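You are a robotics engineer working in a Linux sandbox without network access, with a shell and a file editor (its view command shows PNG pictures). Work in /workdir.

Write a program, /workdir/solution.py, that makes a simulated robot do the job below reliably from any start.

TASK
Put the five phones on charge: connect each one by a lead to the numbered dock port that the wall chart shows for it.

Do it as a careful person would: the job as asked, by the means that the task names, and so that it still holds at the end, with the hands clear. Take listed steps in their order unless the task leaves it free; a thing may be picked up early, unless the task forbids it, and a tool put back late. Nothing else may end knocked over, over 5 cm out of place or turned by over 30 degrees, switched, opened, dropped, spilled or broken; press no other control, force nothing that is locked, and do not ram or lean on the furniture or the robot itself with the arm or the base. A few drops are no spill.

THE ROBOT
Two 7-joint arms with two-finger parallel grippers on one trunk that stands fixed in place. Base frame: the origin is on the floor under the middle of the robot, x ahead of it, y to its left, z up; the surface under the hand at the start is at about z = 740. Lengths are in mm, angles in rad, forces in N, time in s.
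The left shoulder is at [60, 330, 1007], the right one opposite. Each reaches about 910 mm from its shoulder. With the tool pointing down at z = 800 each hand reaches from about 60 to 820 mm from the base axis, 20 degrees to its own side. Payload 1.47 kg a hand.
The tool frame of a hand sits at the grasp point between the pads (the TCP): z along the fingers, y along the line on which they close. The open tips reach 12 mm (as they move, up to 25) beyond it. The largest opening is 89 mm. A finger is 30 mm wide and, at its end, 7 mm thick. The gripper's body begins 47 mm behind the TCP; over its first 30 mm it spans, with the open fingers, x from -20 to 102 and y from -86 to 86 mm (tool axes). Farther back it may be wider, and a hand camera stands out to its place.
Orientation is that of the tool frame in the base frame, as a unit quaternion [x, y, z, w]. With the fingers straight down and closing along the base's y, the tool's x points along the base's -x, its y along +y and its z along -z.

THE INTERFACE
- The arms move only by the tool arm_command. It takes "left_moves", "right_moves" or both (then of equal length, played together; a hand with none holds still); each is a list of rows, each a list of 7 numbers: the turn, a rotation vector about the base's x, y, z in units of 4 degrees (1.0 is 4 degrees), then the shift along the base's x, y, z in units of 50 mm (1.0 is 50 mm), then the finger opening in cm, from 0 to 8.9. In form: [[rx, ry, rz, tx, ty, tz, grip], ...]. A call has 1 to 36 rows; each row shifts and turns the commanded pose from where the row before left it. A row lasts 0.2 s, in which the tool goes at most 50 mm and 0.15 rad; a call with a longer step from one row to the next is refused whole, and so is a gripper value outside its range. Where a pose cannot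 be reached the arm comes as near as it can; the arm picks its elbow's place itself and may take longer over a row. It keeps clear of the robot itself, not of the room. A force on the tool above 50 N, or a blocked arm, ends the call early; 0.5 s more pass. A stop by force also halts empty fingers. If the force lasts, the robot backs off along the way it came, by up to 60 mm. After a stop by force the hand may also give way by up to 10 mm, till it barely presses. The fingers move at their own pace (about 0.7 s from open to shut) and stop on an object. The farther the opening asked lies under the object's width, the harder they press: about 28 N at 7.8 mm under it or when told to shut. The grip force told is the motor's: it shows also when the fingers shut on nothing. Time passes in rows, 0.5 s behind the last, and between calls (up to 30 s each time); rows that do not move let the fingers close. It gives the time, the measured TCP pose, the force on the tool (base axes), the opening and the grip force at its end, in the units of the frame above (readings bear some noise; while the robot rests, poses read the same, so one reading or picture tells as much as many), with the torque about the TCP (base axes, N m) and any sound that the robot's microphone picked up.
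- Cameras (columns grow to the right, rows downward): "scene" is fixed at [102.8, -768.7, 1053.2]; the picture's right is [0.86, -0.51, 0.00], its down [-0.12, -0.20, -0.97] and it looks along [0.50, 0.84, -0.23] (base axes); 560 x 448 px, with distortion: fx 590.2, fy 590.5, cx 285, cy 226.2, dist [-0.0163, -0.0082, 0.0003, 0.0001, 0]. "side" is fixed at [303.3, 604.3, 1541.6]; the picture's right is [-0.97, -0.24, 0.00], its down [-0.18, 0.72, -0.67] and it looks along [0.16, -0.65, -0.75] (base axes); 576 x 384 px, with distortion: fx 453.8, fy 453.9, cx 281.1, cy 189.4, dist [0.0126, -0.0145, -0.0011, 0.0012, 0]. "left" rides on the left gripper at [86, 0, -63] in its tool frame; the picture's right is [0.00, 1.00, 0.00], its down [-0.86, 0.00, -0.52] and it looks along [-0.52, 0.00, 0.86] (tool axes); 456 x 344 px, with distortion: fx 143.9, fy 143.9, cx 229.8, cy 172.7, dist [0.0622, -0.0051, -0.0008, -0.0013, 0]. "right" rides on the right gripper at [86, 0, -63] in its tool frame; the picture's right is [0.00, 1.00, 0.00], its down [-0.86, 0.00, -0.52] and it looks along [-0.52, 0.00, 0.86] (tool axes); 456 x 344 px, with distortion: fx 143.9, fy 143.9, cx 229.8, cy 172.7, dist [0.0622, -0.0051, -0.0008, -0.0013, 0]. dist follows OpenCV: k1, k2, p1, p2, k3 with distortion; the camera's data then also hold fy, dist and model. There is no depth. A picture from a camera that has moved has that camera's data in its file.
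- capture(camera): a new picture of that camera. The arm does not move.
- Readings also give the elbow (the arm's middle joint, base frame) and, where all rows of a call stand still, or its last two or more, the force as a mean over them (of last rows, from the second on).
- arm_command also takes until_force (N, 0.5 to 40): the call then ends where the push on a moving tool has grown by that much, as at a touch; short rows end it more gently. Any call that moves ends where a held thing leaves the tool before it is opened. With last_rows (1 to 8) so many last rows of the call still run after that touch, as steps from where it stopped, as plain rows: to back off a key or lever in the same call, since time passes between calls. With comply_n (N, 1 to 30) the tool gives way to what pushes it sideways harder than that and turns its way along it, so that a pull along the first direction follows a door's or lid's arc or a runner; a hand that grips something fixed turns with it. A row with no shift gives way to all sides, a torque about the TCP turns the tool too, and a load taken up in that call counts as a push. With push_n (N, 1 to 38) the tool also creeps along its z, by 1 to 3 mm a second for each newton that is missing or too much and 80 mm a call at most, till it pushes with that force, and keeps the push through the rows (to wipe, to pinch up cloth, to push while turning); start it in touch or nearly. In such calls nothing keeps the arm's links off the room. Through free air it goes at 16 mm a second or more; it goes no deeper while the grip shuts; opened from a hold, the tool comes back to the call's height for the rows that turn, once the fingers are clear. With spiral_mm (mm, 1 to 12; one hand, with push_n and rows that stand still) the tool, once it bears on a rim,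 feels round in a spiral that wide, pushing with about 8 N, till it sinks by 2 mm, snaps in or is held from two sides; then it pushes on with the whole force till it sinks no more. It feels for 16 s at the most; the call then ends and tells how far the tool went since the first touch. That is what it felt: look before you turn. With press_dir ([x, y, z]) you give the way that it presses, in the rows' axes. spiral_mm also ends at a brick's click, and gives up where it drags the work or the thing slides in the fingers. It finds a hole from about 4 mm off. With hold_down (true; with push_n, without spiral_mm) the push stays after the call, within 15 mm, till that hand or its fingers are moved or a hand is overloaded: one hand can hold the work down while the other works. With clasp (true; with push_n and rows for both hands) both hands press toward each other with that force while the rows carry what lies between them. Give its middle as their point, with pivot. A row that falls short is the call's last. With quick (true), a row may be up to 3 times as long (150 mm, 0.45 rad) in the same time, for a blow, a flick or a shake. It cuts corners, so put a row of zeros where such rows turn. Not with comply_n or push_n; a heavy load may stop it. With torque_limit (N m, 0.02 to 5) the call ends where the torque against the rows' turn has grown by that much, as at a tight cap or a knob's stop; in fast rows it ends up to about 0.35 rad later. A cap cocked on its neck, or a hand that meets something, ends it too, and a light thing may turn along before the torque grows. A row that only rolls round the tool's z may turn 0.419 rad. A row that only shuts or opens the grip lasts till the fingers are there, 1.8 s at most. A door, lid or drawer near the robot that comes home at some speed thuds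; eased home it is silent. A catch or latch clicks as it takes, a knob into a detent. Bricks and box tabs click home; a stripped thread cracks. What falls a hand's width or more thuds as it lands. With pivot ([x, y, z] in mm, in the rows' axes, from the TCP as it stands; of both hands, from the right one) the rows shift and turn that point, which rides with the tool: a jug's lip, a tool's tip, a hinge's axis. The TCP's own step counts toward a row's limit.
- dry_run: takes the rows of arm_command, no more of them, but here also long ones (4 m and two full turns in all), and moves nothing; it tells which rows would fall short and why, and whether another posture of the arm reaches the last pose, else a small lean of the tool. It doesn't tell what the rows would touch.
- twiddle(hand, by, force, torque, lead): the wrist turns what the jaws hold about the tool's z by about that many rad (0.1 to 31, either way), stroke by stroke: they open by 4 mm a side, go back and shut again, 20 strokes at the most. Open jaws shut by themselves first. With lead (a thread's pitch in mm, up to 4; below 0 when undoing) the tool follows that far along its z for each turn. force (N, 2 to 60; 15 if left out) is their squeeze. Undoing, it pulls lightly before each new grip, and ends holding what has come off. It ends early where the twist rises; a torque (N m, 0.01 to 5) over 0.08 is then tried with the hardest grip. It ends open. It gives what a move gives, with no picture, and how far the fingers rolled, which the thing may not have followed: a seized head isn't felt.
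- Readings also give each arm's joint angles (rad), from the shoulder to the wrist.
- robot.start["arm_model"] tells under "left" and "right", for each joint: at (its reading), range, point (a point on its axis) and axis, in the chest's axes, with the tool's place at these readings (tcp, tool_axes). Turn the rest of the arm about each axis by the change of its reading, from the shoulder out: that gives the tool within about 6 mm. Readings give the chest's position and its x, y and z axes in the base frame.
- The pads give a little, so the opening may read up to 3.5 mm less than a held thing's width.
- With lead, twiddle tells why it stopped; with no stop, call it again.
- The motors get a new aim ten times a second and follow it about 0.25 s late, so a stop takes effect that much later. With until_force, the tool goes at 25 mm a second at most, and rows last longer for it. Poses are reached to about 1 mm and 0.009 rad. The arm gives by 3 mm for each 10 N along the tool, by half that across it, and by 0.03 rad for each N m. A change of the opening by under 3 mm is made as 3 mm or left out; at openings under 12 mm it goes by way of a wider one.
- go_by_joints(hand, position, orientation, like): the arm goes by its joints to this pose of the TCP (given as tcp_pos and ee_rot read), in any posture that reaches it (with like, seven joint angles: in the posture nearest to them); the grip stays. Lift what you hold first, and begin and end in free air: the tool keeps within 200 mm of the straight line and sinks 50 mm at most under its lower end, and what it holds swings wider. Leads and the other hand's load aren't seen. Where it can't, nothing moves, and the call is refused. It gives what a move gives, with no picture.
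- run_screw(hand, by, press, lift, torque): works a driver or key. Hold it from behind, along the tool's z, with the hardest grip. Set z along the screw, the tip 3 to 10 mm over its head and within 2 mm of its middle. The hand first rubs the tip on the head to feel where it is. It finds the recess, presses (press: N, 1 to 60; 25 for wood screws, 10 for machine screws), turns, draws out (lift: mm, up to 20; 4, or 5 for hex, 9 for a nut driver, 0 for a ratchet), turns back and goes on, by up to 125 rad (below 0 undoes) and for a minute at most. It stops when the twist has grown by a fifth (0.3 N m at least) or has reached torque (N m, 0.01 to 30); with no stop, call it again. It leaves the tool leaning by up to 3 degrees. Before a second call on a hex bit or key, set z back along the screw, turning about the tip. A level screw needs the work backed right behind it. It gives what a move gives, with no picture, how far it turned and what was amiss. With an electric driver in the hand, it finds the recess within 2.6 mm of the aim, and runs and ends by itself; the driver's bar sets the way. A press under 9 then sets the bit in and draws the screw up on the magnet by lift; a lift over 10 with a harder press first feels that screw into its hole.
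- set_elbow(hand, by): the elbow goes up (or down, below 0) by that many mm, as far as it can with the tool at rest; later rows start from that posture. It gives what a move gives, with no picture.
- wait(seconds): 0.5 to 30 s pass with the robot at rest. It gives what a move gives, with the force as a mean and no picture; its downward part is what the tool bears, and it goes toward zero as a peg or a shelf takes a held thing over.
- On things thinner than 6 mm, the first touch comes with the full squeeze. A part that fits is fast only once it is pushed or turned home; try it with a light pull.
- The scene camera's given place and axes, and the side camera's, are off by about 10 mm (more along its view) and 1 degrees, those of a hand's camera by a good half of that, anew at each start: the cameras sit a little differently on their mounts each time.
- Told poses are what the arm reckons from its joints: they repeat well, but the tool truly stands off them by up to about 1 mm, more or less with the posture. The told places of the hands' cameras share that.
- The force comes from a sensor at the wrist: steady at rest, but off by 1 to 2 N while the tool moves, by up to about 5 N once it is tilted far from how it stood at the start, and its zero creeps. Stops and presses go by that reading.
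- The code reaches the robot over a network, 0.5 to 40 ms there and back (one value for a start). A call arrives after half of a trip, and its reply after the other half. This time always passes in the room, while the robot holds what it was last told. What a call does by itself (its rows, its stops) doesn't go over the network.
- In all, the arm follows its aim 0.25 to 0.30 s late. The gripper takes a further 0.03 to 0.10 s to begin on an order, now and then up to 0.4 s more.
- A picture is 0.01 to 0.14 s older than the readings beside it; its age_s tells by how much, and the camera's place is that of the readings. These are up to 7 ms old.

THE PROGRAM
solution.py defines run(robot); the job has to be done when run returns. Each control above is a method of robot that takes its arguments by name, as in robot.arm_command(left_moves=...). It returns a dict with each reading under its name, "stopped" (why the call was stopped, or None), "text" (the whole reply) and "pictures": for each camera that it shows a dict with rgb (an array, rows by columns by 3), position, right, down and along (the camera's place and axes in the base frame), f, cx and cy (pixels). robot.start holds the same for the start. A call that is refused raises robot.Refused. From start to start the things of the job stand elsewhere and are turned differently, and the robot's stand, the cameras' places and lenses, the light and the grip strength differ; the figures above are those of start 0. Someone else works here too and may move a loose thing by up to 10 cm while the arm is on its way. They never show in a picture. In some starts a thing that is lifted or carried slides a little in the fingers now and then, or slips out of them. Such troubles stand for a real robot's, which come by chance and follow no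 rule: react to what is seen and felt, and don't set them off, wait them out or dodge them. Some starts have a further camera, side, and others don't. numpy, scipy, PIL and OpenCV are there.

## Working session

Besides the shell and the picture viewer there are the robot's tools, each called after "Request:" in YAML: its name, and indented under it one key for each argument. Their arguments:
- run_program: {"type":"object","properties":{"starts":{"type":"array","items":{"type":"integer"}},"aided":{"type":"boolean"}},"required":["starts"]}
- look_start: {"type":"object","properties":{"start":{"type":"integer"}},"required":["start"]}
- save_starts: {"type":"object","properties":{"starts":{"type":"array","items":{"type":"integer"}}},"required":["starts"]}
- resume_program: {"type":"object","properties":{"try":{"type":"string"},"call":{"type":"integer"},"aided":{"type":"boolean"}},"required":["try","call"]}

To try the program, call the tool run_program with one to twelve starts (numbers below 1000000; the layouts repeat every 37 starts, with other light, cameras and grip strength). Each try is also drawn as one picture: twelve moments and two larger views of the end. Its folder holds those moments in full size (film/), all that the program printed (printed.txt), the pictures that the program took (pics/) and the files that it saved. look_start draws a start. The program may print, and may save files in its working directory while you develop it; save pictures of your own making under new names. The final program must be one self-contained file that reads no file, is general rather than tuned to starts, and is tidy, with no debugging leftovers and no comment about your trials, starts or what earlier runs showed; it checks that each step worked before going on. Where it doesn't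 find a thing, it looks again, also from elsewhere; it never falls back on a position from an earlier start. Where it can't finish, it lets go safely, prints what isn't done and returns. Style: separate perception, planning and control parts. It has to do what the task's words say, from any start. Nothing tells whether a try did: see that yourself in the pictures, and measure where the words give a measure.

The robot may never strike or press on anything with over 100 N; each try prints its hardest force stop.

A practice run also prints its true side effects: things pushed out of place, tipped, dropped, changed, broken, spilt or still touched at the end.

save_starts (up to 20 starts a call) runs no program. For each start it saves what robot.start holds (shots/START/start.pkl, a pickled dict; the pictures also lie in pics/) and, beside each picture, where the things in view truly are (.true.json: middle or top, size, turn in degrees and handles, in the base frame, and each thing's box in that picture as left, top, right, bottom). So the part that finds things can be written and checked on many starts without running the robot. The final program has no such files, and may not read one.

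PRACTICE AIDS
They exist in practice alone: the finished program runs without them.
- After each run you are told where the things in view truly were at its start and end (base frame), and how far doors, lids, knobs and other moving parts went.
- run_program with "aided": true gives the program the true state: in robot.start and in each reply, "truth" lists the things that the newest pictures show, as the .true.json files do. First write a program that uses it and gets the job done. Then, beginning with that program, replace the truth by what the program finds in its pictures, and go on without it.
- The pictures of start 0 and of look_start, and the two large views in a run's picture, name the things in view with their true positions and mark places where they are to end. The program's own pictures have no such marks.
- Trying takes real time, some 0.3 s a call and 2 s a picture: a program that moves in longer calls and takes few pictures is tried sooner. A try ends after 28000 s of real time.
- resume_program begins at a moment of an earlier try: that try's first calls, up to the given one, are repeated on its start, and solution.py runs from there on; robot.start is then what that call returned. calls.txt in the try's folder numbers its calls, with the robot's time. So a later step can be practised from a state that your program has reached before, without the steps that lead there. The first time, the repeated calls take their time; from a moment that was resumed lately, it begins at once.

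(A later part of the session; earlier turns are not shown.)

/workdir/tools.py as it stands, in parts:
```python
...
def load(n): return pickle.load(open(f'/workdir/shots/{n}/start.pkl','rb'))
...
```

View /workdir/runs/038_start309/film.png

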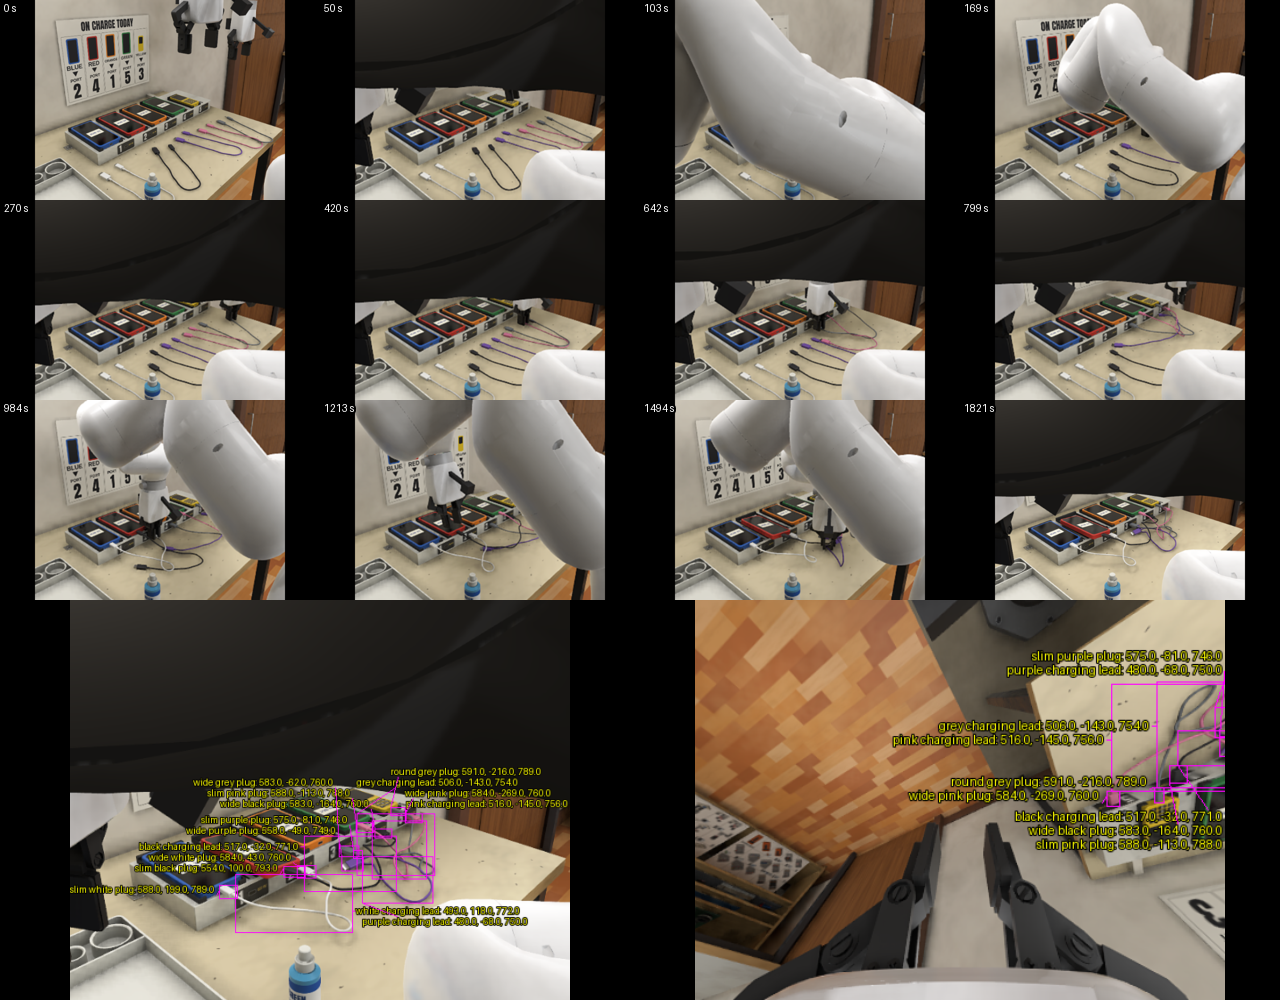

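View /workdir/runs/038_start318/film.png

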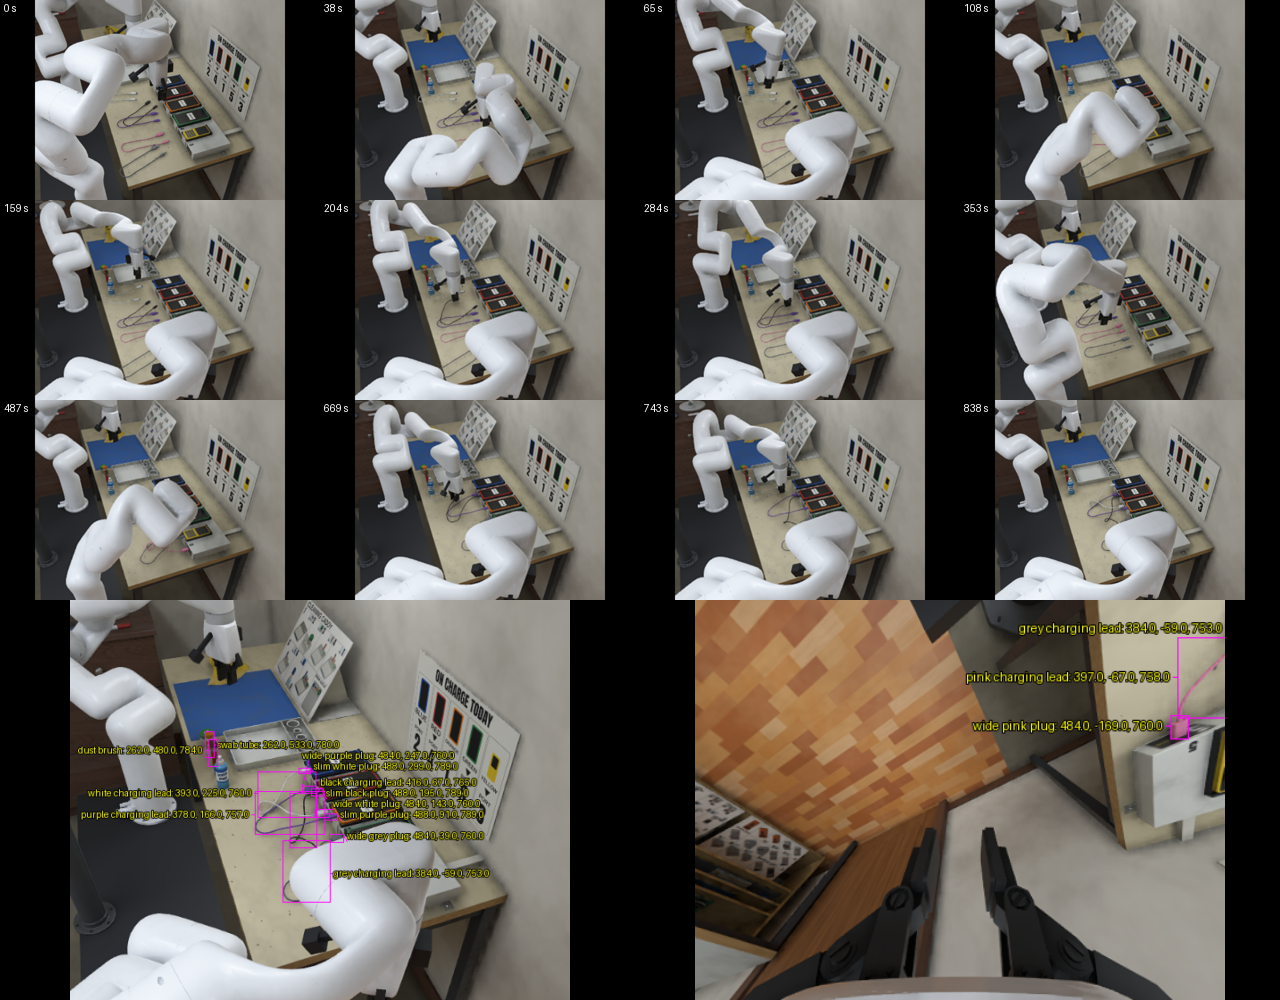

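```bash
cd /workdir && cat src/70_job.py && cat t_sheet.py
```

```text
# ======================================================================================
# The job
# ======================================================================================

class GiveUp(Exception):
    """The job can't be carried on."""


class Job:
    DOCK_LOOKS = ((420, 60, 190), (340, 0, 230), (500, 160, 210), (460, -60, 170))
    LABEL_LOOKS = ((-110, 70, 135, 0, 30), (-45, 170, 95, 0, 22), (-55, 20, 90, 30, 22),
                   (-55, 110, 90, -30, 22), (-70, 90, 120, 0, 0))
    CHART_LOOKS = ((70, 20, 345, 55), (30, 60, 330, 60), (80, 90, 380, 50))
    SURVEY_ROWS = ((-40, (215, 75, -65, -205)), (-130, (290, 150, 10, -130, -260)), (15, (285, 145, 5, -135, -250)))
    BACK_ROW = (-160, (215, 75, -65, -205))
    AIMS = ((0, 0), (0, 1.4), (1.4, 0.7), (-1.4, 0.7), (0, 2.8), (0, -1.4), (2.8, 0), (-2.8, 0))
    SWAP_MOVES = ((0, -0.3, -55), (1, 0.2, -110), (0, 0.9, -55))    # which plug, how far across, and its x
    MOST_HOOKS = 6
    MOST_STEPS = 36

    def __init__(self, robot):
        self.arms = Arms(robot)
        self.bays = self.port_of = None
        self.tasks = []
        self.doubted = []
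        self.bottle = np.zeros((0, 3))

    @property
    def plugs(self):
        return [task.plug for task in self.tasks if task.plug is not None]

    # ---- getting to know the bench

    def find_dock(self):
        arm = self.arms.left
        for x, y, z in self.DOCK_LOOKS:
            self.arms.bring(arm, Pose([x, y, z], hand_axes(0, 35)), opening=24)
            dock, _ = search_dock(arm.look(), level_pose(x + 130, 0, 0, 0), (150, 240), np.arange(-12, 13, 3), 3.0)
            for _ in range(3):
                self.arms.bring(arm, dock @ Pose([-125, 0, 165], hand_axes(0, 35)))
                before, (dock, contrast) = dock, search_dock(arm.look(), dock, (40, 130), np.arange(-4, 5), 2.0)
                if contrast > 0.3 and np.linalg.norm(dock.origin - before.origin) < 50:
                    return arm.frame @ dock
        raise GiveUp("the dock wasn't found")

    def calibrate_arm(self, arm):
        """Tie the arm and its camera to the dock. Returns the views of the labels."""
        for spread in (0, 25, -25):
            views = []
            for x, y, z, yaw, tilt in self.LABEL_LOOKS + ((-95, 100, 85, 0, -25),):
                pose = Pose([x - abs(spread) / 2, arm.sign * y + spread, z], hand_axes(arm.sign * yaw, tilt))
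                arm.move(pose, rest=1) if views else self.arms.bring(arm, pose, opening=24)
                views.append(arm.look())
            frame, mount, misfit = calibrate(views[:-1], views[-1], arm.frame)
            if misfit < 0.45:
                arm.work_in(frame)
                arm.mount = mount
                return [view.place(frame, mount) for view in views[:-1]]
        raise GiveUp(f"the {arm.side} camera couldn't be tied to the dock")

    def read_assignment(self, label_views):
        """The bays, and for each phone the bay of its port."""
        arm = self.arms.right
        for x, y, z, tilt in self.CHART_LOOKS:
            self.arms.bring(arm, Pose([x, -y, z], hand_axes(0, tilt)))
            bays, columns = read_bays(label_views), read_chart(arm.look())
            port_of = bays and columns and match_chart(bays, columns)
            if port_of:
                return bays, port_of
        raise GiveUp("the chart couldn't be matched to the dock")

    def lay_flat(self, view, low, high, step):
        hidden = [joined_plug_corners(task.kind, task.socket) for task in self.tasks if task.joined]
        patch = TablePatch(view, low, high, step, hidden)
        self.bottle = np.r_[self.bottle, patch.bottle]
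        return patch

    def in_passing(self, things, y_of):
        """Things along the dock, in the order that takes the fewest changes of arm."""
        busy = self.arms.busy
        return sorted(things, key=lambda thing: (y_of(thing) * busy.sign < 0, abs(y_of(thing) - busy.aim.origin[1])))

    def survey(self, x, ys):
        """Look the table over from above a row of places along the dock."""
        patches = []
        for y in self.in_passing(ys, float):
            arm = self.arms.left if y > 0 else self.arms.right
            if self.arms.bring(arm, Pose([x, y, 135], hand_axes(0, -15))):
                patches.append(self.lay_flat(arm.look(), (-280, y - 150), (0, y + 150), 0.8))
        return patches

    def locate(self, patches, lead):
        """The lead's loose plugs by kind, as far as the patches show them."""
        loose = {task.kind: task.plug for task in self.tasks if task.lead is lead and not task.joined}
        others = [task.plug.centre for task in self.tasks if task.lead is not lead and task.plug is not None]
        return locate_ends(patches, lead, loose, self.doubted + others)

    def update_plugs(self, patches):
        for lead in LEADS:
            found = self.locate(patches, lead)
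            for task in self.tasks:
                if task.lead is lead:
                    task.plug = found.get(task.kind)

    def search(self):
        """Find the loose plugs anew, and look from further places while any is missing. Returns the patches."""
        patches = []
        for row in self.SURVEY_ROWS:
            patches += self.survey(*row)
            self.update_plugs(patches)
            if not any(task.lost for task in self.tasks):
                break
        return patches

    def study_tangle(self, patches):
        """Note which leads lie on which. Returns their crossings."""
        crossings = find_crossings(patches + self.survey(*self.BACK_ROW), self.plugs)
        for task in self.tasks:
            task.under = leads_on(task.lead, crossings)
        return crossings

    def prepare(self):
        dock = self.find_dock()
        label_views = []
        for arm in self.arms:
            arm.work_in(dock)
            label_views += self.calibrate_arm(arm)
            dock = arm.frame
        self.bays, self.port_of = self.read_assignment(label_views)
        patches = self.survey(*self.SURVEY_ROWS[0])
        plugs = [plug for lead in LEADS
                 for plug in locate_ends(patches, lead, {WIDE: None, lead.phone_plug: None}).values()]
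        self.tasks = plan_tasks(self.bays, self.port_of, plugs)
        self.update_plugs(patches)
        self.study_tangle(self.search() if any(task.lost for task in self.tasks) else patches)

    # ---- handling one plug

    def inspect(self, task):
        """Look straight down at the plug, and measure it and its neighbours anew. Returns the patch, or None."""
        for _ in range(3):
            expected = task.plug
            yaw = float(np.clip(wrap(2 * expected.yaw) / 2, -40, 40))
            over = Pose(expected.centre + 45 * heading(yaw) + 105 * UP, hand_axes(yaw, -12))
            if hits_bottle(over, self.bottle, behind=0):
                over = over.shifted(60 * UP)
            arm = self.arms.best_for(over, mouth_pose(task, FINGER_LENGTH)) or self.arms.best_for(over)
            if arm is None or not self.arms.bring(arm, over, opening=plug_hold(expected).opening):
                return None
            patch = self.lay_flat(arm.look(), expected.centre[:2] - [130, 140], expected.centre[:2] + [130, 140], 0.5)
            near = [other for other in loose_others(task, self.tasks)
                    if abs(other.plug.centre[1] - expected.centre[1]) < 125]
            found = {lead: self.locate([patch], lead) for lead in {other.lead for other in (task, *near)}}
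            if task.kind not in found[task.lead]:
                self.doubted.append(expected.centre)
                return None
            task.plug = measure_plug(patch, found[task.lead][task.kind])
            for other in near:
                seen = found[other.lead].get(other.kind)
                if seen is not None and seen.fit > 0.5:
                    other.plug = seen
            if np.linalg.norm(task.plug.centre - expected.centre) < 30:
                return patch
        return None

    def grip(self, arm, hold, flip=0.0):
        """Shut the fingers at a hold, unless they stand on more than a cord. Returns how high they stand."""
        if not self.arms.bring(arm, hold.entry.hand(flip).at_height(Arms.CLEAR_HEIGHT), opening=hold.opening):
            return np.inf
        rest = feel_table(arm)
        if hold.run_in and rest < 7.0:
            arm.move(*(part.hand(flip).at_height(arm.aim.origin[2]) for part in hold.way[1:]), step=4, until_force=6)
            rest = rest if rest < 1.8 else feel_table(arm)
        if rest < CORD_WIDTH + 0.8:
            arm.set_opening(0)
        return rest

    def insert(self, arm, task, mouth):
        """Carry the held plug to its socket and push it home. Tells whether it went in."""
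        near = mouth.shifted([-14, 0, 0])
        if not arm.move(arm.aim.at_height(88), mouth.shifted([-30, 0, 0]).at_height(88), near,
                        step=5, rest=1, until_force=12):
            return False
        for dy, dz in self.AIMS:
            if arm.width < task.kind.width - 4:
                return False
            outcome = push_home(arm, mouth.shifted([0, dy, dz]), task.kind)
            if outcome != "rim":
                break
        if outcome != "home":
            arm.move(near, step=5)
        return outcome == "home"

    def connect(self, arm, task, hold, fallback):
        """Take the plug and put it into its socket, or else lay it at a place. Tells whether it went in."""
        rest = self.grip(arm, hold)
        taken = arm.pose
        if rest < 1.8 and abs(arm.width - task.kind.width) < 1.8:
            mouths = [mouth_pose(task, taken.origin[2], roll) for roll in insertion_rolls(task.kind, arm.width)]
            task.joined = any(arm.width > 2 and self.insert(arm, task, mouth) for mouth in mouths)
        if task.joined or arm.opening > 0 or arm.width < 2:
            let_go(arm)
        else:
            hand = plug_hold(fallback).hand(roll=release_roll(task, arm.width))
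            lift = carry_height(task, arm.aim.origin[1], fallback, self.tasks)
            task.plug = carried(task.plug, taken, lay_down(arm, hand, lift))
        if task.joined:
            task.plug, self.doubted = None, []
        return task.joined

    def relay(self, task, hold, place):
        """Move the plug to another place on the table. Tells whether it was lifted there, and alone."""
        goal = replace(hold, pose=place.pose @ task.plug.pose.inverse() @ hold.pose)
        roll = release_roll(task, hold.width) if hold.clean else 0.0
        for flip in (0.0, 180.0):
            hands = hold.entry.hand(flip), hold.hand(flip), goal.hand(flip, roll)
            arm = self.arms.best_for(*hands)
            if arm is None or any(hits_bottle(hand, self.bottle) for hand in hands):
                continue
            self.grip(arm, hold, flip)
            if arm.opening > 0 or arm.width < 1:
                let_go(arm)
                return False
            lifted = hold.on_plug and abs(arm.width - hold.width) < 1.8
            lift = carry_height(task, arm.aim.origin[1], place, self.tasks) if lifted else 0.0
            for other in crossed(task, place, self.tasks) if lifted else ():
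                other.under |= {task.lead} - {other.lead}
            task.plug = carried(task.plug, arm.pose, lay_down(arm, hands[2], lift))
            task.shifts += lifted
            return lifted
        return False

    def take_step(self, task, place):
        """Connect the plug, or lay it at a place. Tells whether all went as planned."""
        patch = self.inspect(task)
        if patch is None:
            return False
        if place is None and next_step(self.tasks)[0] is not task:
            return True
        plug, hold = task.plug, choose_hold(patch, task, self.tasks)
        if hold is None:
            return False
        x, y, _ = (place or waiting_place(task, self.tasks)).centre
        if not hold.clean:
            x = np.clip(plug.centre[0] - 15, DRAWN_BACK_X, WAITING_X)
            y = np.clip(y, plug.centre[1] - 40, plug.centre[1] + 40)
        goal = free_place(patch, task, laid_at(plug, y, x), self.tasks, dragged=not hold.clean)
        if place is not None and not plug.on_edge and np.linalg.norm(goal.centre - plug.centre) < 8:
            task.shifts += 1
            return True
        if place is None and ready_to_connect(task, hold) and not hits_bottle(hold.entry.hand(), self.bottle):
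            arm = self.arms.best_for(hold.entry.hand(), hold.hand(), mouth_pose(task, FINGER_LENGTH))
            if arm is not None:
                return self.connect(arm, task, hold, goal)
        return self.relay(task, hold, goal)

    def attempt(self, task, place):
        """Take a step, and look the table over if it didn't go as planned. Tells whether it did."""
        done = self.take_step(task, place)
        task.setbacks += not done
        if not done or task.joined and any(other.lost for other in self.tasks):
            self.search()
        return done

    def spread_out(self):
        """Lay each plug in its own lane. Returns the patches that show them there."""
        patches = []
        while True:
            task, place = next_to_spread(self.tasks)
            if task is not None:
                self.attempt(task, place)
                patches = []
            elif not patches:
                patches = self.search()
            else:
                break
        for task in self.tasks:
            task.shifts = task.setbacks = 0
        return patches

    def swap(self, upper, lower):
        """Make two neighbouring plugs change lanes, the upper passing over the lower. Tells whether they did."""
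        start, end = upper.lane, lower.lane
        for task in (upper, lower):
            task.under -= {upper.lead, lower.lead}
        for which, share, x in self.SWAP_MOVES:
            task = (upper, lower)[which]
            task.lane = start + share * (end - start)
            tries = (self.attempt(task, laid_at(task.plug, task.lane, x)) for _ in range(3) if task.plug is not None)
            if not any(tries):
                return False
        upper.lane, lower.lane = end, start
        return lower.plug is not None and left_of(upper.plug, lower.plug) * (end - start) > 0

    def unhook(self, swaps):
        """Free two leads of each other. They may change places by that, so the phones are shared out anew."""
        for upper, lower in swaps:
            if not self.swap(upper, lower):
                break
        under = {(task.lead, task.kind): task.under for task in self.tasks}
        self.tasks = plan_tasks(self.bays, self.port_of, self.plugs)
        for task in self.tasks:
            task.under = under[task.lead, task.kind]

    def sort_leads(self):
        """Lay the leads side by side, each before its phone and free of the others."""
        tried = []
        while True:
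            crossings = self.study_tangle(self.spread_out())
            hooked = hooked_pairs(self.tasks, crossings)
            pair = min(hooked, key=tried.count, default=None)
            if pair is None or tried.count(pair) > PATIENCE or len(tried) == self.MOST_HOOKS:
                return
            tried.append(pair)
            self.unhook(hooked[pair])

    # ---- checking the work

    def look_at_joint(self, task):
        """The plug as it is seen at its socket, or None if it doesn't show there."""
        for x, aside in ((55, 0), (40, 30), (40, -30)):
            over = Pose([x, task.socket[1] + aside, 110], hand_axes(0, -12))
            arm = self.arms.best_for(over)
            if arm is not None and self.arms.bring(arm, over):
                seen = measure_joint(arm.look(), task.lead, task.kind, task.seated_place)
                if seen is not None:
                    return seen
        return None

    def press_in(self, task, seen):
        """Feel for a plug at its socket, set it straight and push it in. Tells whether it was there."""
        mouth = mouth_pose(task, FINGER_LENGTH + 1.5)
        hold = plug_hold(seen or Plug(task.lead, task.kind, task.seated_place, 0.0))
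        hand = hold.hand().at_height(mouth.origin[2])
        arm = self.arms.best_for(hand)
        if arm is None or not self.arms.bring(arm, hand.at_height(105), opening=hold.opening):
            return False
        if arm.move(hand, step=4, until_force=4):
            arm.set_opening(0)
        there = abs(arm.width - task.kind.width) < 1.8
        if there:
            arm.move(Pose([hand.origin[0], *mouth.origin[1:]], mouth.axes), step=1, until_force=20, pressing=True)
            arm.move(mouth.shifted([task.kind.travel + 14, 0, 0]), step=0.8, until_force=26, pressing=True)
            ease(arm, mouth.axes)
        let_go(arm)
        return there

    def check_joints(self):
        """Tells whether every plug is home. Those that stand out are pressed in, those that have left are sought."""
        for arm in self.arms:
            arm.heard_pop = False
        for task in self.in_passing([task for task in self.tasks if task.joined], lambda task: task.socket[1]):
            seen = self.look_at_joint(task)
            task.checked = seen is not None and sits_well(task, seen)
            if not task.checked:
                task.joined = self.press_in(task, seen) or seen is not None
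        if any(task.lost for task in self.tasks):
            self.search()
        return all(task.checked for task in self.tasks)

    def connect_all(self):
        rounds = 0
        for _ in range(self.MOST_STEPS):
            if any(arm.heard_pop for arm in self.arms):
                self.check_joints()
            task, place = next_step(self.tasks)
            if task is not None:
                self.attempt(task, place)
            elif rounds == 3 or self.check_joints():
                return
            else:
                rounds += 1
        self.check_joints()

    def finish(self):
        """Lay down whatever a hand still holds, take both hands clear, and say what isn't done."""
        for arm in self.arms:
            if arm.opening == 0:
                lay_down(arm, arm.aim, 0.0)
            self.arms.park(arm)
        for task in self.tasks:
            if not task.checked:
                print(f"Not seen to be home: {task}." if task.joined else f"Not done: {task}.")
        if not self.tasks:
            print("Not done: no phone is on charge.")


def run(robot):
    job = Job(robot)
    try:
        job.prepare()
        job.sort_leads()
        job.connect_all()
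    except Exception as reason:  # whatever stops the work, the hands have to end empty and clear
        print(f"Stopped: {reason!r}")
    job.finish()
import sys,glob,json,cv2,numpy as np
run=sys.argv[1]; ns=[int(a) for a in sys.argv[2:]]
tiles=[]
for n in ns:
    f=glob.glob(f'runs/{run}/pics/{n:03d}_*.png')[0]; im=cv2.imread(f)
    c=cv2.resize(im[60:230,130:330],None,fx=2.1,fy=2.1,interpolation=cv2.INTER_CUBIC)
    cv2.putText(c,str(n),(4,18),0,0.6,(0,0,255),2); tiles.append(c)
while len(tiles)%4: tiles.append(0*tiles[0])
cv2.imwrite('tmp/a.png',np.vstack([np.hstack(tiles[i:i+4]) for i in range(0,len(tiles),4)]))
```

```bash
cd /workdir && cat src/50_plan.py src/10_things.py
```

```text
# ======================================================================================
# Planning
# ======================================================================================

FINGER_GAP = 3.2            # between each open finger and the plug
CROWDED = 15.0              # mm^2 of other things in the fingers' way
WAITING_X = -72.0           # how far before the dock a plug is laid down
DRAWN_BACK_X = -125.0       # and how far if another plug needs the port before it
LANE_REACH = 38.0           # how far to either side of its socket a cord gets in the fingers' way
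SPARE_ROOM = 16.0           # the leftmost lead waits this much further out, which leaves its neighbour room
ASTRAY = 14.0               # a plug this far from its lane is moved
ELBOW_ROOM = 24.0           # that a plug keeps from its neighbours and their cords
LONG_SPAN = 200.0           # a cord between sockets this far apart runs over the waiting plugs
MOST_TURN = 100.0           # of a held plug, at one go
MOST_SKEW = 5.0             # of a plug in its socket
PATIENCE = 2                # setbacks after which other plugs get their turn


@dataclass(eq=False)
class Task:
    """One plug, the socket that it has to go into, and the lane (its y) where it waits till then.

    `under` holds the leads that lie on top of its lead. `checked` tells that it was seen to be home.
    """
    lead: Lead
    kind: PlugKind
    socket: np.ndarray
    socket_name: str
    lane: float
    under: set = field(default_factory=set)
    plug: Plug = None
    joined: bool = False
    checked: bool = False
    shifts: int = 0
    setbacks: int = 0

    @property
    def seated_place(self):
        """Where the plug's middle is when it is home."""
        return self.socket + [self.kind.travel - self.kind.tip, 0, 0]

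    @property
    def lost(self):
        return not self.joined and self.plug is None

    def __str__(self):
        return f"{self.lead.name} lead's {self.kind.name} plug into {self.socket_name}"


def plan_tasks(bays, port_of, plugs):
    """Give each phone the nearest lead that fits its socket, and make a task of each plug."""
    cost = np.zeros((BAYS, BAYS))
    for (row, lead), (column, bay) in product(enumerate(LEADS), enumerate(bays)):
        ys = [plug.centre[1] for plug in plugs if plug.lead is lead]
        cost[row, column] = (1e6 * abs(bay.socket_width - lead.phone_plug.tip_width)
                             + ((np.mean(ys) - PHONE_Y[column]) ** 2 if ys else 0.0))
    tasks = []
    for lead, bay in zip(LEADS, linear_sum_assignment(cost)[1]):
        phone = np.array([PHONE_FACE_X, PHONE_Y[bay], PHONE_SOCKET_Z])
        port = np.array([0.0, PORT_Y[port_of[bay]], PORT_Z])
        lane = phone[1] + (SPARE_ROOM if bay == 0 else 0.0)
        tasks += [Task(lead, lead.phone_plug, phone, f"phone {bay + 1} from the left", lane),
                  Task(lead, WIDE, port, f"port {port_of[bay] + 1}", lane + PITCH / 2)]
    for task in tasks:
        task.plug = next((plug for plug in plugs if plug.lead is task.lead and plug.kind is task.kind), None)
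    return tasks


@dataclass
class Hold:
    """A place to shut the fingers: on a plug, or on its cord.

    With a run-in, the fingers come down at its first pose and push other cords away as they slide along it.
    """
    pose: Pose          # on the table under the TCP, with x towards the plug's tip
    width: float
    on_plug: bool = True
    run_in: tuple = ()
    crowding: float = 0.0       # how much of other things lies where the fingers come down (mm^2)

    @property
    def clean(self):
        return self.on_plug and self.crowding < CROWDED

    @property
    def opening(self):
        return max(self.width + 2 * FINGER_GAP, 13.0)

    @property
    def entry(self):
        return self.way[0]

    @property
    def way(self):
        return [replace(self, pose=pose, run_in=()) for pose in (*self.run_in, self.pose)]

    def hand(self, flip=0.0, roll=0.0):
        """The hand there, with the finger ends on the table. A flip of 180 has it facing back."""
        return self.pose @ Pose(FINGER_LENGTH * UP, hand_axes(flip, 0, roll))

    def footprint(self):
        """Points of the table that have to be clear for the fingers to take nothing else."""
        half = np.array([FINGER_WIDTH / 2 + 2, self.opening / 2 + FINGER_THICKNESS + 1])
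        return self.pose.outer(plane_grid([*-half, 0], [0, 1, 0], [1, 0, 0], 2 * half[::-1] + 1, 1.0))


def plug_hold(plug):
    return Hold(plug.pose @ level_pose(plug.kind.grip, 0, 0, 0), plug.width)


def cord_holds(cord):
    """Holds along a traced cord, from the plug outwards."""
    holds = []
    for middle in range(4, len(cord) - 3):
        chord = cord[middle - 3] - cord[middle + 3]
        place = cord[middle - 3:middle + 4].mean(axis=0)
        holds.append(Hold(level_pose(*place[:2], 0, np.degrees(np.arctan2(chord[1], chord[0]))), CORD_WIDTH, False))
    return holds


def hits_fixture(hold, tasks):
    """Whether the fingers, on their way down, would meet the dock or a plug in its socket."""
    y = np.arange(-280.0, 320.0, 4.0)
    solid = [np.c_[0 * y, y, 0 * y + PHONE_SOCKET_Z + 7]]
    for task in tasks:
        if task.joined:
            x = np.arange(-48.0, 0.0, 3.0)
            half = np.where(x > -28, task.kind.width, RELIEF_WIDTH) / 2
            solid += [task.socket + np.c_[x, side * half, 0 * x + task.kind.height / 2] for side in (1, -1)]
    along, across, height = np.abs(hold.pose.inner(np.concatenate(solid))).T
    outline = hold.opening / 2 + np.interp(height, *FINGER_PROFILE)
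    return bool(((along < FINGER_WIDTH / 2 + 2) & (across < outline + 1)).any())


def hits_bottle(hand, bottle, behind=CAMERA_IN_HAND[0]):
    """Whether a low hand, from its fingers back to its camera, comes too near these points of the spray bottle."""
    parts = hand.outer(np.linspace([0, 0, 0], [behind, 0, 0], 4))
    return bool((np.linalg.norm(bottle[:, None, :2] - parts[:, :2], axis=-1) < 42).any())


def run_ins(plug, tasks):
    """The ways on which open fingers can slide to a plug: from ahead of it, and astride its cord."""
    hold = plug_hold(plug)
    ahead, behind = ([hold.pose @ level_pose(way * distance, 0, 0, 0) for distance in range(6, most, 6)]
                     for way, most in ((1, 55), (-1, 25)))
    ways = [] if hits_fixture(hold, tasks) else [()]
    for poses in (ahead, behind + [other.pose for other in cord_holds(plug.cord)]) if ways else ():
        for count, pose in enumerate(poses):
            if hits_fixture(replace(hold, pose=pose), tasks) or pose.axes[:, 0] @ hold.pose.axes[:, 0] < 0.4:
                break
            ways.append(tuple(poses[count::-2]))
    return ways


def choose_hold(patch, task, tasks):
    """The best hold on the plug, or else a free one on its cord, or None."""
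    clutter = patch.clutter(task.plug) | ~patch.known
    holds = [replace(plug_hold(task.plug), run_in=run_in) for run_in in run_ins(task.plug, tasks)]
    holds += [hold for hold in cord_holds(task.plug.cord) if not hits_fixture(hold, tasks)]
    holds = [replace(hold, crowding=float(patch.sample(clutter, hold.entry.footprint(), outside=1.0).sum()))
             for hold in holds]

    def cost(hold):
        far = np.linalg.norm(hold.entry.pose.origin - plug_hold(task.plug).pose.origin)
        if hold.clean:
            return far / 8 + hold.crowding / 2 if hold.run_in else 0.0
        return far / 8 + (45 + hold.crowding / 2 if hold.on_plug else 30 + hold.crowding)

    safe = [hold for hold in holds if hold.crowding < (4 if hold.on_plug else 1) * CROWDED]
    return min(safe if task.setbacks < PATIENCE else holds, key=cost, default=None)


def mouth_pose(task, grip_height, roll=0.0):
    """The hand with the plug's tip just at its socket. It took the plug at a TCP height: flat, or on a bevel."""
    kind = task.kind
    offset = [kind.grip - kind.tip, 0, grip_height - (BEVEL_HEIGHT if roll else kind.height) / 2]
    return Pose(task.socket + turn("x", roll) @ offset, hand_axes(0, 0, roll))


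def insertion_rolls(kind, held_width):
    """The rolls of the hand at which the held plug may be level. A twisted cord can keep a slim plug on a bevel."""
    return (45.0, -45.0, 0.0) if kind is SLIM and held_width < BEVEL_WIDTH + 0.4 else (0.0,)


def release_roll(task, width):
    """The roll of the hand that makes a plug of this width, if it is on its edge, fall flat when let go."""
    on_edge = task.kind is not ROUND and abs(width - task.kind.height) < 2.2
    return on_edge * (40.0 if (task.shifts + task.setbacks) % 2 else -40.0)


def ready_to_connect(task, hold):
    """Whether the plug can go from this hold into its socket, without being laid down better first."""
    return (hold.clean and (not hold.run_in or task.shifts > 0)
            and not task.plug.on_edge and abs(task.plug.yaw) < MOST_TURN)


def sits_well(task, seen):
    """Whether a plug that is seen at its socket is straight and all the way in."""
    return task.seated_place[0] - seen.centre[0] < 0.75 * task.kind.travel and abs(seen.yaw) < MOST_SKEW


def partner(task, tasks):
    return next(other for other in tasks if other.lead is task.lead and other is not task)


def loose_others(task, tasks):
    return [other for other in tasks if other is not task and other.plug is not None]


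def moved(plug, x, y, yaw):
    """The plug in a new place, with its cord running on to where it lay before."""
    pose = level_pose(x, y, 0, yaw)
    cord = np.r_[pose.outer([[plug.kind.rear - RELIEF_LENGTH - 15, 0, 0]]), plug.cord[-1:]]
    return replace(plug, centre=pose.origin, yaw=yaw, on_edge=False, cord=cord)


def laid_at(plug, y, x=WAITING_X):
    """The plug lying in the lane at y, turned towards the dock as far as a wrist can at one go."""
    return moved(plug, x, y, plug.yaw - np.clip(plug.yaw, -MOST_TURN, MOST_TURN))


def carried(plug, hand_before, hand_after):
    """The plug after a hand has moved it."""
    pose = hand_after @ hand_before.inverse() @ plug.pose
    return moved(plug, *pose.origin[:2], float(np.degrees(np.arctan2(pose.axes[1, 0], pose.axes[0, 0]))))


def left_of(plug, other):
    """How far a plug lies to the left of another, judged beside the one that is further from the dock."""
    x = min(plug.centre[0], other.centre[0])
    return plug.y_at(x) - other.y_at(x)


def crossed(task, place, tasks):
    """The tasks whose loose plugs this one's passes on its way to a place."""
    return [other for other in loose_others(task, tasks)
            if left_of(task.plug, other.plug) * left_of(place, other.plug) < 0]


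def squeeze(task, place, tasks):
    """By how much a place for the plug falls short of the room and the side that it should have of each other.

    The plugs have to end in the order of their lanes. But a lead can't be lifted over
    one that lies on top of it: the two would be wound round each other.
    """
    short = [0.0]
    for other in loose_others(task, tasks):
        side = left_of(task.plug, other.plug) if other.lead in task.under else task.lane - other.lane
        short.append(max(ELBOW_ROOM - np.sign(side) * left_of(place, other.plug), 0.0))
    return float(np.linalg.norm(short))


def carry_height(task, start_y, place, tasks):
    """How high to lift a plug on its way to a place, to clear loose plugs and the cords of joined ones."""
    low, high = sorted((start_y, place.centre[1]))
    return max([45.0 if crossed(task, place, tasks) else 18.0]
               + [other.socket[2] + 12 for other in tasks if other.joined and low + 20 < other.socket[1] < high - 20])


def free_place(patch, task, wish, tasks, dragged):
    """The place nearest to the wished one where the fingers will find the plug free.

    A plug that is dragged doesn't get over other cords, so its own has to lie clear of them there.
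    """
    clutter = patch.clutter(task.plug)
    room = cv2.distanceTransform(np.uint8(~clutter), cv2.DIST_L2, 5) * patch.step
    others = without_specks(clutter & (patch.evidence[task.lead] < 0), 40 / patch.step ** 2)
    trail = plane_grid([-95, -9, 0], [0, 1, 0], [1, 0, 0], (20, 80), 2.0)

    def cost(place):
        clear = patch.sample(room, plug_hold(place).footprint()[::3, ::3], outside=10.0)
        fouled = patch.sample(others, place.pose.outer(trail)).mean() if dragged else 0.0
        short = 0.0 if dragged else squeeze(task, place, tasks) / ELBOW_ROOM
        return (np.linalg.norm((place.centre - wish.centre) * [0.6, 1, 0]) / 10 + 80 * fouled + 8 * short * (1 + short)
                + np.interp(clear.min(), [0, 10], [7, 0]) + 15 * np.interp(clear, [0, 6], [1, 0]).mean())

    xs = np.arange(max(wish.centre[0] - 60, DRAWN_BACK_X - 40), wish.centre[0] + 11, 10)
    return min((laid_at(task.plug, wish.centre[1] + dy, x) for x, dy in product(xs, range(-48, 49, 4))), key=cost)


def others_between(task, one_y, other_y, tasks):
    """The tasks, besides this one, whose loose plugs lie between two places along the dock."""
    low, high = sorted((one_y, other_y))
    return [other for other in loose_others(task, tasks) if low < other.plug.centre[1] < high]


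def span(task, tasks):
    """From where to where along the dock the lead will run."""
    return sorted((task.socket[1], partner(task, tasks).socket[1]))


def has_to_wait(task, tasks):
    """Whether this is a wide plug whose lead would stretch across loose plugs, or wind round a loose lead."""
    low, high = span(task, tasks)
    passed = [other for other in loose_others(task, tasks)
              if other.kind is WIDE and (other.lane - task.lane) * (task.socket[1] - other.lane) > 0]
    return task.kind is WIDE and (any(other.lead in task.under for other in passed)
                                  or high - low > LONG_SPAN and bool(others_between(task, low, high, tasks)))


def blockers(task, tasks):
    """The tasks whose loose plugs this one's cord would bury behind its socket, or that kept it from being taken."""
    def in_the_way(other):
        x, y, _ = other.plug.centre
        buried = abs(y - task.socket[1]) < LANE_REACH and x > (WAITING_X + DRAWN_BACK_X) / 2
        crowds = np.linalg.norm(other.plug.centre - task.plug.centre) < ELBOW_ROOM + 4
        return buried or crowds and task.setbacks > other.setbacks

    return list(filter(in_the_way, loose_others(task, tasks)))


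def waiting_place(task, tasks, due=None):
    """The plug lying in its lane, drawn back if another plug gets that lane's port first."""
    earlier = [other for other in tasks
               if other is not task and (other.joined or other is due or has_to_wait(task, tasks))]
    taken = any(abs(other.socket[1] - task.lane) < LANE_REACH for other in earlier)
    return laid_at(task.plug, task.lane, DRAWN_BACK_X if taken else WAITING_X)


def next_to_spread(tasks):
    """The next task to lay nearer to its lane and the place for its plug, or None twice.

    First come the moves that set two plugs in the right order, then those that get all the way.
    """
    moves = []
    for task in tasks:
        if task.plug is None or task.shifts + task.setbacks > PATIENCE + 1:
            continue
        goal = waiting_place(task, tasks)

        def off(place):
            return np.linalg.norm((place.centre - goal.centre) * [0.25, 1, 0])

        def cost(place):
            return off(place) + squeeze(task, place, tasks) ** 2 / 4

        place = goal
        if squeeze(task, goal, tasks) > 0:
            low, high = sorted((task.plug.centre[1], task.lane))
            places = product(np.arange(low - PITCH, high + PITCH, 4), np.linspace(WAITING_X, DRAWN_BACK_X, 3))
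            place = min((laid_at(task.plug, y, x) for y, x in places), key=cost)
        sorts = bool(crossed(task, place, tasks)) and squeeze(task, place, tasks) < ELBOW_ROOM / 3
        there = off(place) < ASTRAY
        if sorts or off(task.plug) > ASTRAY and cost(task.plug) - cost(place) > ASTRAY - there * ASTRAY:
            moves.append(((not (sorts or there), task.setbacks, not sorts, cost(place) - cost(task.plug)), task, place))
    return min(moves, key=lambda move: move[0], default=(None,) * 3)[1:]


def leads_on(lead, crossings):
    """The leads that lie on top of this one. That is mostly told by the crossings near the plugs."""
    def weight(upper, lower):
        return sum(crossing.sure * 0.5 ** (min(crossing.depth.values()) / 50) for crossing in crossings
                   if crossing.upper is upper and crossing.lower is lower)

    return {other for other in LEADS if weight(other, lead) - weight(lead, other) > 0.04}


def comb(row, crossings):
    """How to undo the crossings of two leads, whose tasks are in the order of their plugs: a cost, and the swaps.

    If two neighbouring plugs have the same first crossing, it goes when the upper one is lifted over the lower.
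    """
    if not crossings:
        return 0.0 if row[0].lead is row[1].lead else np.inf, []
    ways = [(np.inf, [])]
    for index, (left, right) in enumerate(zip(row, row[1:])):
        one, two = (min(crossings, key=lambda crossing: crossing.depth[task.lead, task.kind]) for task in (left, right))
        if one is two and left.lead is not right.lead:
            swap = (left, right) if one.upper is left.lead else (right, left)
            cost, later = comb([*row[:index], right, left, *row[index + 2:]],
                               [rest for rest in crossings if rest is not one])
            cost += sum(one.depth[task.lead, task.kind] for task in swap)
            ways.append((cost, later[1:] if later[:1] == [swap] else [swap] + later))
    return min(ways, key=lambda way: (way[0] == np.inf, len(way[1]), way[0]))


def hooked_pairs(tasks, crossings):
    """For each two neighbouring leads that are hooked into each other, the swaps that free them."""
    row = sorted((task for task in tasks if task.plug is not None), key=lambda task: -task.plug.centre[1])
    hooked = {}
    for four in (row[first:first + 4] for first in range(len(row) - 3)):
        pair = frozenset(task.lead for task in four)
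        shared = [crossing for crossing in crossings if {crossing.upper, crossing.lower} == pair]
        if len({crossing.upper for crossing in shared if crossing.sure > 0.5}) == 2:
            cost, swaps = comb(four, shared)
            if swaps and cost < np.inf:
                hooked[pair] = swaps
    return hooked


def next_step(tasks):
    """The next task, and the place to lay its plug at (None if it is to go into its socket).

    The wide plugs go in from right to left, each straight from its lane: one that is laid down
    beyond its own cord won't lie flat. The phones that a lead runs past get their plugs before.
    """
    def trouble(task):
        return max(end.setbacks for end in (task, partner(task, tasks)) if not end.joined) // (PATIENCE + 1)

    def rank(task):
        return trouble(task), task.kind is not WIDE, has_to_wait(task, tasks), task.lane

    def step_towards(due):
        low, high = span(due, tasks)
        for task in loose if due.kind is WIDE else ():
            if task.kind is not WIDE and low <= task.socket[1] <= high and trouble(task) <= trouble(due):
                return step_towards(task)
        for task in sorted(blockers(due, tasks), key=rank):
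            if task.kind is due.kind and rank(task)[:3] <= rank(due)[:3] and not blockers(task, tasks):
                return step_towards(task)
            if max(task.shifts, task.setbacks) <= PATIENCE:
                return task, waiting_place(task, tasks, due)
        return due, None

    loose = sorted((task for task in tasks if task.plug is not None), key=rank)
    return step_towards(loose[0]) if loose else (None, None)

# ======================================================================================
# Known things: sizes and colours, but no places
# ======================================================================================

TABLE_HEIGHT = 740.0
BAYS = 5
PITCH = 104.0
PORT_Y = PITCH * (2 - np.arange(BAYS))          # ports and their labels, from left to right
PHONE_Y = PORT_Y + PITCH / 2                    # phone cradles, from left to right
LABEL_WIDTH, LABEL_HEIGHT, LABEL_Z = 66.6, 30.4, 19.0
PORT_Z, PHONE_FACE_X, PHONE_SOCKET_Z = 19.6, 2.0, 48.9
TABLE_DEPTH = 270.0                             # before the dock, at the least
CADDY_Y = 372.0                                 # the cleaning things stand to the left of this
WALL_DISTANCE = 250.0                           # roughly; it only sets the scale of the chart

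FINGER_LENGTH = 25.0                            # beyond the TCP, when nearly shut
FINGER_WIDTH = 30.0
FINGER_THICKNESS = 7.0
KNUCKLE_THICKNESS = 11.5
FINGER_PROFILE = ((0, 16.9, 17, 40, 45, 55, 62, 67),      # height above the finger's end, and
                  (7, 7, 11.5, 11.5, 16, 23, 30, 45))     # how far out it reaches from its pad


@dataclass(frozen=True)
class PlugKind:
    """A plug's sizes. Places along it count from its middle towards its tip."""
    name: str
    width: float
    height: float
    rear: float         # rear and front of the moulded body
    front: float
    tip: float
    tip_width: float
    tip_height: float
    grip: float         # where the TCP holds it
    travel: float       # how deep the tip goes into its socket


WIDE = PlugKind("wide", 16.0, 9.0, -13.0, 13.0, 22.0, 12.0, 4.5, -5.0, 8.0)
SLIM = PlugKind("slim", 12.0, 8.0, -11.0, 12.5, 19.0, 8.3, 2.6, -4.5, 6.5)
ROUND = PlugKind("round", 9.0, 9.0, -14.0, 9.0, 23.0, 3.5, 3.5, -8.0, 13.5)
BEVEL_WIDTH, BEVEL_HEIGHT = 11.3, 14.0          # of a slim plug that lies on one of its bevels
RELIEF_LENGTH, RELIEF_WIDTH = 8.0, 5.5
LEAD_LENGTH, CORD_LENGTH, CORD_WIDTH = 450.0, 395.0, 3.2


@dataclass(frozen=True)
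class Lead:
    """A lead: a wide plug at one end and `phone_plug` at the other."""
    name: str
    phone_plug: PlugKind
    colour: tuple       # red, green and blue of a lit face, as multiples of the table's
    shades: tuple       # how much darker and lighter it can look


LEADS = (Lead("white", SLIM, (1.16, 1.23, 1.45), (0.72, 1.35)),
         Lead("black", SLIM, (0.31, 0.33, 0.40), (0.30, 1.60)),
         Lead("purple", SLIM, (0.61, 0.48, 1.08), (0.50, 1.45)),
         Lead("pink", SLIM, (1.20, 0.78, 1.14), (0.55, 1.30)),
         Lead("grey", ROUND, (0.65, 0.71, 0.86), (0.68, 1.20)))
METAL_COLOUR, METAL_SHADES = (0.72, 0.75, 0.87), (0.55, 2.2)
TABLE_SHADES = (0.55, 1.2)
```

```bash
cd /workdir && ls runs/038_start318/pics | tail -12; cat runs/038_start318/printed.txt; head -20 runs/038_start309/calls.txt; wc -l runs/038_start309/calls.txt
```

```text
524_left.json
524_left.png
526_left.json
526_left.png
532_right.json
532_right.png
534_right.json
534_right.png
536_right.json
536_right.png
538_right.json
538_right.png
1 5.5 s go_by_joints
2 9.2 s go_by_joints
3 10.2 s arm_command
4 10.2 s capture
5 12.0 s arm_command
6 12.1 s capture
7 13.5 s arm_command
8 13.5 s capture
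9 15.1 s arm_command
10 15.1 s capture
11 17.0 s arm_command
12 17.0 s capture
13 19.6 s arm_command
14 19.6 s capture
15 21.6 s arm_command
16 21.6 s capture
17 23.1 s arm_command
18 23.2 s capture
19 24.7 s arm_command
20 25.9 s arm_command
1082 runs/038_start309/calls.txt
```

```bash
cd /workdir && python t_sheet.py 038_start318 532 534 536 538 && cp tmp/a.png tmp/b.png && python - <<'E'
import glob,json,re
for f in sorted(glob.glob('runs/038_start309/pics/*.json'), key=lambda f:int(re.findall(r'(\d+)_\w+\.json',f)[0])):
    d=json.load(open(f))
    print(f.split('/')[-1][:-5], [round(v) for v in d['position']], end=' | ')
E
```

```text
000_left [291, 108, 1157] | 000_scene [21, 600, 1202] | 000_side [504, 545, 1564] | 000_right [384, -277, 1066] | 005_left [314, 59, 932] | 008_left [358, -78, 906] | 010_left [379, 0, 886] | 012_left [445, 101, 861] | 014_left [451, -101, 856] | 017_left [448, 92, 856] | 019_left [438, 20, 923] | 021_left [448, 31, 918] | 029_right [382, -132, 885] | 031_right [450, -232, 859] | 033_right [453, -30, 855] | 036_right [454, -224, 854] | 038_right [442, -151, 922] | 040_right [453, -162, 917] | 044_right [566, -83, 1049] | 047_right [491, -128, 956] | 049_right [491, -268, 956] | 055_left [491, 13, 957] | 058_left [492, 152, 957] | 061_left [372, 153, 958] | 063_left [372, 13, 957] | 069_right [371, -128, 956] | 072_right [370, -268, 957] | 078_left [505, 96, 924] | 094_left [483, 46, 924] | 110_left [492, -25, 923] | 126_left [506, -78, 924] | 145_right [473, -129, 923] | 160_right [475, -182, 922] | 175_right [463, -225, 922] | 189_right [458, -278, 922] | 204_right [490, -267, 956] | 206_right [490, -127, 956] | 211_left [491, 13, 958] | 213_left [491, 153, 958] | 216_left [372, 153, 958] | 218_left [372, 13, 957] | 223_right [370,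 -128, 956] | 225_right [371, -268, 956] | 227_right [510, -122, 922] | 242_right [499, -169, 922] | 256_right [517, -106, 922] | 270_right [465, -150, 922] | 284_right [514, -182, 922] | 298_right [517, -107, 923] | 312_right [457, -143, 922] | 326_right [491, -128, 956] | 328_right [491, -268, 956] | 334_left [491, 13, 958] | 336_left [492, 153, 958] | 338_left [372, 153, 957] | 340_left [372, 12, 958] | 345_right [371, -127, 956] | 347_right [371, -268, 956] | 349_right [498, -213, 922] | 374_right [499, -116, 923] | 393_right [477, -72, 922] | 413_right [515, -165, 922] | 435_right [469, -57, 923] | 460_left [501, -15, 923] | 462_left [492, 13, 958] | 465_left [492, 153, 958] | 470_right [491, -128, 957] | 472_right [491, -268, 956] | 477_left [507, -8, 924] | 494_right [561, -254, 923] | 496_right [491, -267, 957] | 498_right [491, -128, 956] | 503_left [492, 13, 958] | 505_left [492, 153, 957] | 510_right [560, -253, 923] | 524_right [490, -268, 956] | 526_right [490, -126, 956] | 531_left [492, 13, 958] | 533_left [492, 153, 958] | 535_left [502, 93, 924] | 537_left [530, 40, 924] | 551_left [501, 93, 923] | 571_left [521, 208, 924] | 589_left [522, 37, 923] | 603_left [514, 262, 923] | 623_left [478, 154, 924] | 636_left [492, 154, 957] | 638_left [492, 14, 957] | 643_right [491, -128, 956] | 645_right [491, -268, 956] | 650_left [454, 174, 924] | 678_right [552, -265, 922] | 691_right [490, -267, 957] | 693_right [490, -127, 957] | 698_left [492, 13, 958] | 700_left [492, 153, 958] | 705_right [553, -266, 923] | 719_right [490, -267, 956] | 721_right [491, -126, 957] | 726_left [492, 13, 958] | 728_left [492, 153, 958] | 733_right [551, -268, 922] | 743_right [490, -268, 956] | 745_right [490, -128, 956] | 750_left [492, 13, 957] | 753_left [492, 153, 958] | 758_right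 [552, -267, 922] | 774_right [490, -128, 956] | 776_right [491, -268, 956] | 781_left [492, 13, 958] | 783_left [492, 153, 958] | 788_right [400, -176, 922] | 805_right [490, -128, 956] | 807_right [489, -268, 956] | 812_left [492, 12, 958] | 814_left [492, 153, 958] | 816_left [490, -90, 925] | 831_right [491, -128, 956] | 833_right [491, -268, 956] | 838_left [491, 13, 958] | 840_left [492, 153, 958] | 842_left [489, -91, 924] | 864_right [492, -128, 956] | 866_right [491, -268, 957] | 871_left [492, 13, 957] | 874_left [492, 153, 958] | 876_left [501, -54, 924] | 899_right [491, -128, 956] | 901_right [491, -268, 957] | 906_left [492, 14, 958] | 908_left [492, 154, 957] | 910_left [457, 9, 924] | 928_left [491, 13, 958] | 930_left [492, 152, 958] | 935_right [491, -127, 956] | 937_right [491, -268, 957] | 939_right [551, -60, 922] | 941_right [491, -127, 957] | 943_right [491, -267, 956] | 948_left [492, 12, 958] | 950_left [492, 152, 958] | 955_right [552, -68, 922] | 957_right [491, -127, 956] | 959_right [490, -268, 956] | 964_left [492, 13, 958] | 966_left [492, 153, 958] | 971_right [552, -68, 922] | 974_right [491, -127, 956] | 976_right [490, -268, 956] | 981_left [491, 13, 958] | 983_left [492, 153, 958] | 988_right [552, -66, 923] | 990_right [491, -128, 956] | 992_right [490, -267, 956] | 997_left [492, 13, 958] | 999_left [492, 153, 957] | 1004_right [552, -67, 922] | 1006_right [491, -128, 957] | 1008_right [491, -268, 957] | 1013_left [492, 13, 958] | 1015_left [492, 153, 958] | 1020_right [552, -67, 922] | 1022_right [490, -128, 956] | 1024_right [490, -267, 957] | 1029_left [492, 12, 958] | 1031_left [492, 153, 958] | 1037_right [552, -67, 923] | 1039_right [491, -128, 956] | 1041_right [491, -269, 956] | 1046_left [492, 13, 957] | 1048_left [492, 153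, 957] | 1053_right [552, -67, 923] | 1055_right [491, -128, 956] | 1057_right [491, -267, 956] | 1062_left [492, 12, 958] | 1064_left [492, 153, 958] | 1069_right [552, -68, 922] | 1071_right [491, -128, 956] | 1073_right [491, -268, 957] | 1078_left [491, 12, 958] | 1080_left [492, 153, 958] | 1085_right [553, -67, 923] | 1087_right [491, -127, 957] | 1089_right [491, -267, 957] | 1095_left [491, 12, 957] | 1097_left [492, 153, 958] | 1099_left [583, 197, 929] | 1101_left [582, 94, 929] | 1103_left [568, 124, 929] | 1105_left [568, 64, 928] | 1112_left [582, 41, 928] | 1117_right [582, -63, 927] | 1119_right [566, -33, 928] | 1121_right [582, -115, 927] | 1123_right [583, -166, 929] | 1125_right [582, -219, 928] | 1127_right [581, -271, 927] | 1138_right [490, -268, 956] | 1140_right [490, -128, 956] | 1145_left [492, 13, 957] | 1147_left [492, 153, 958] | 
```

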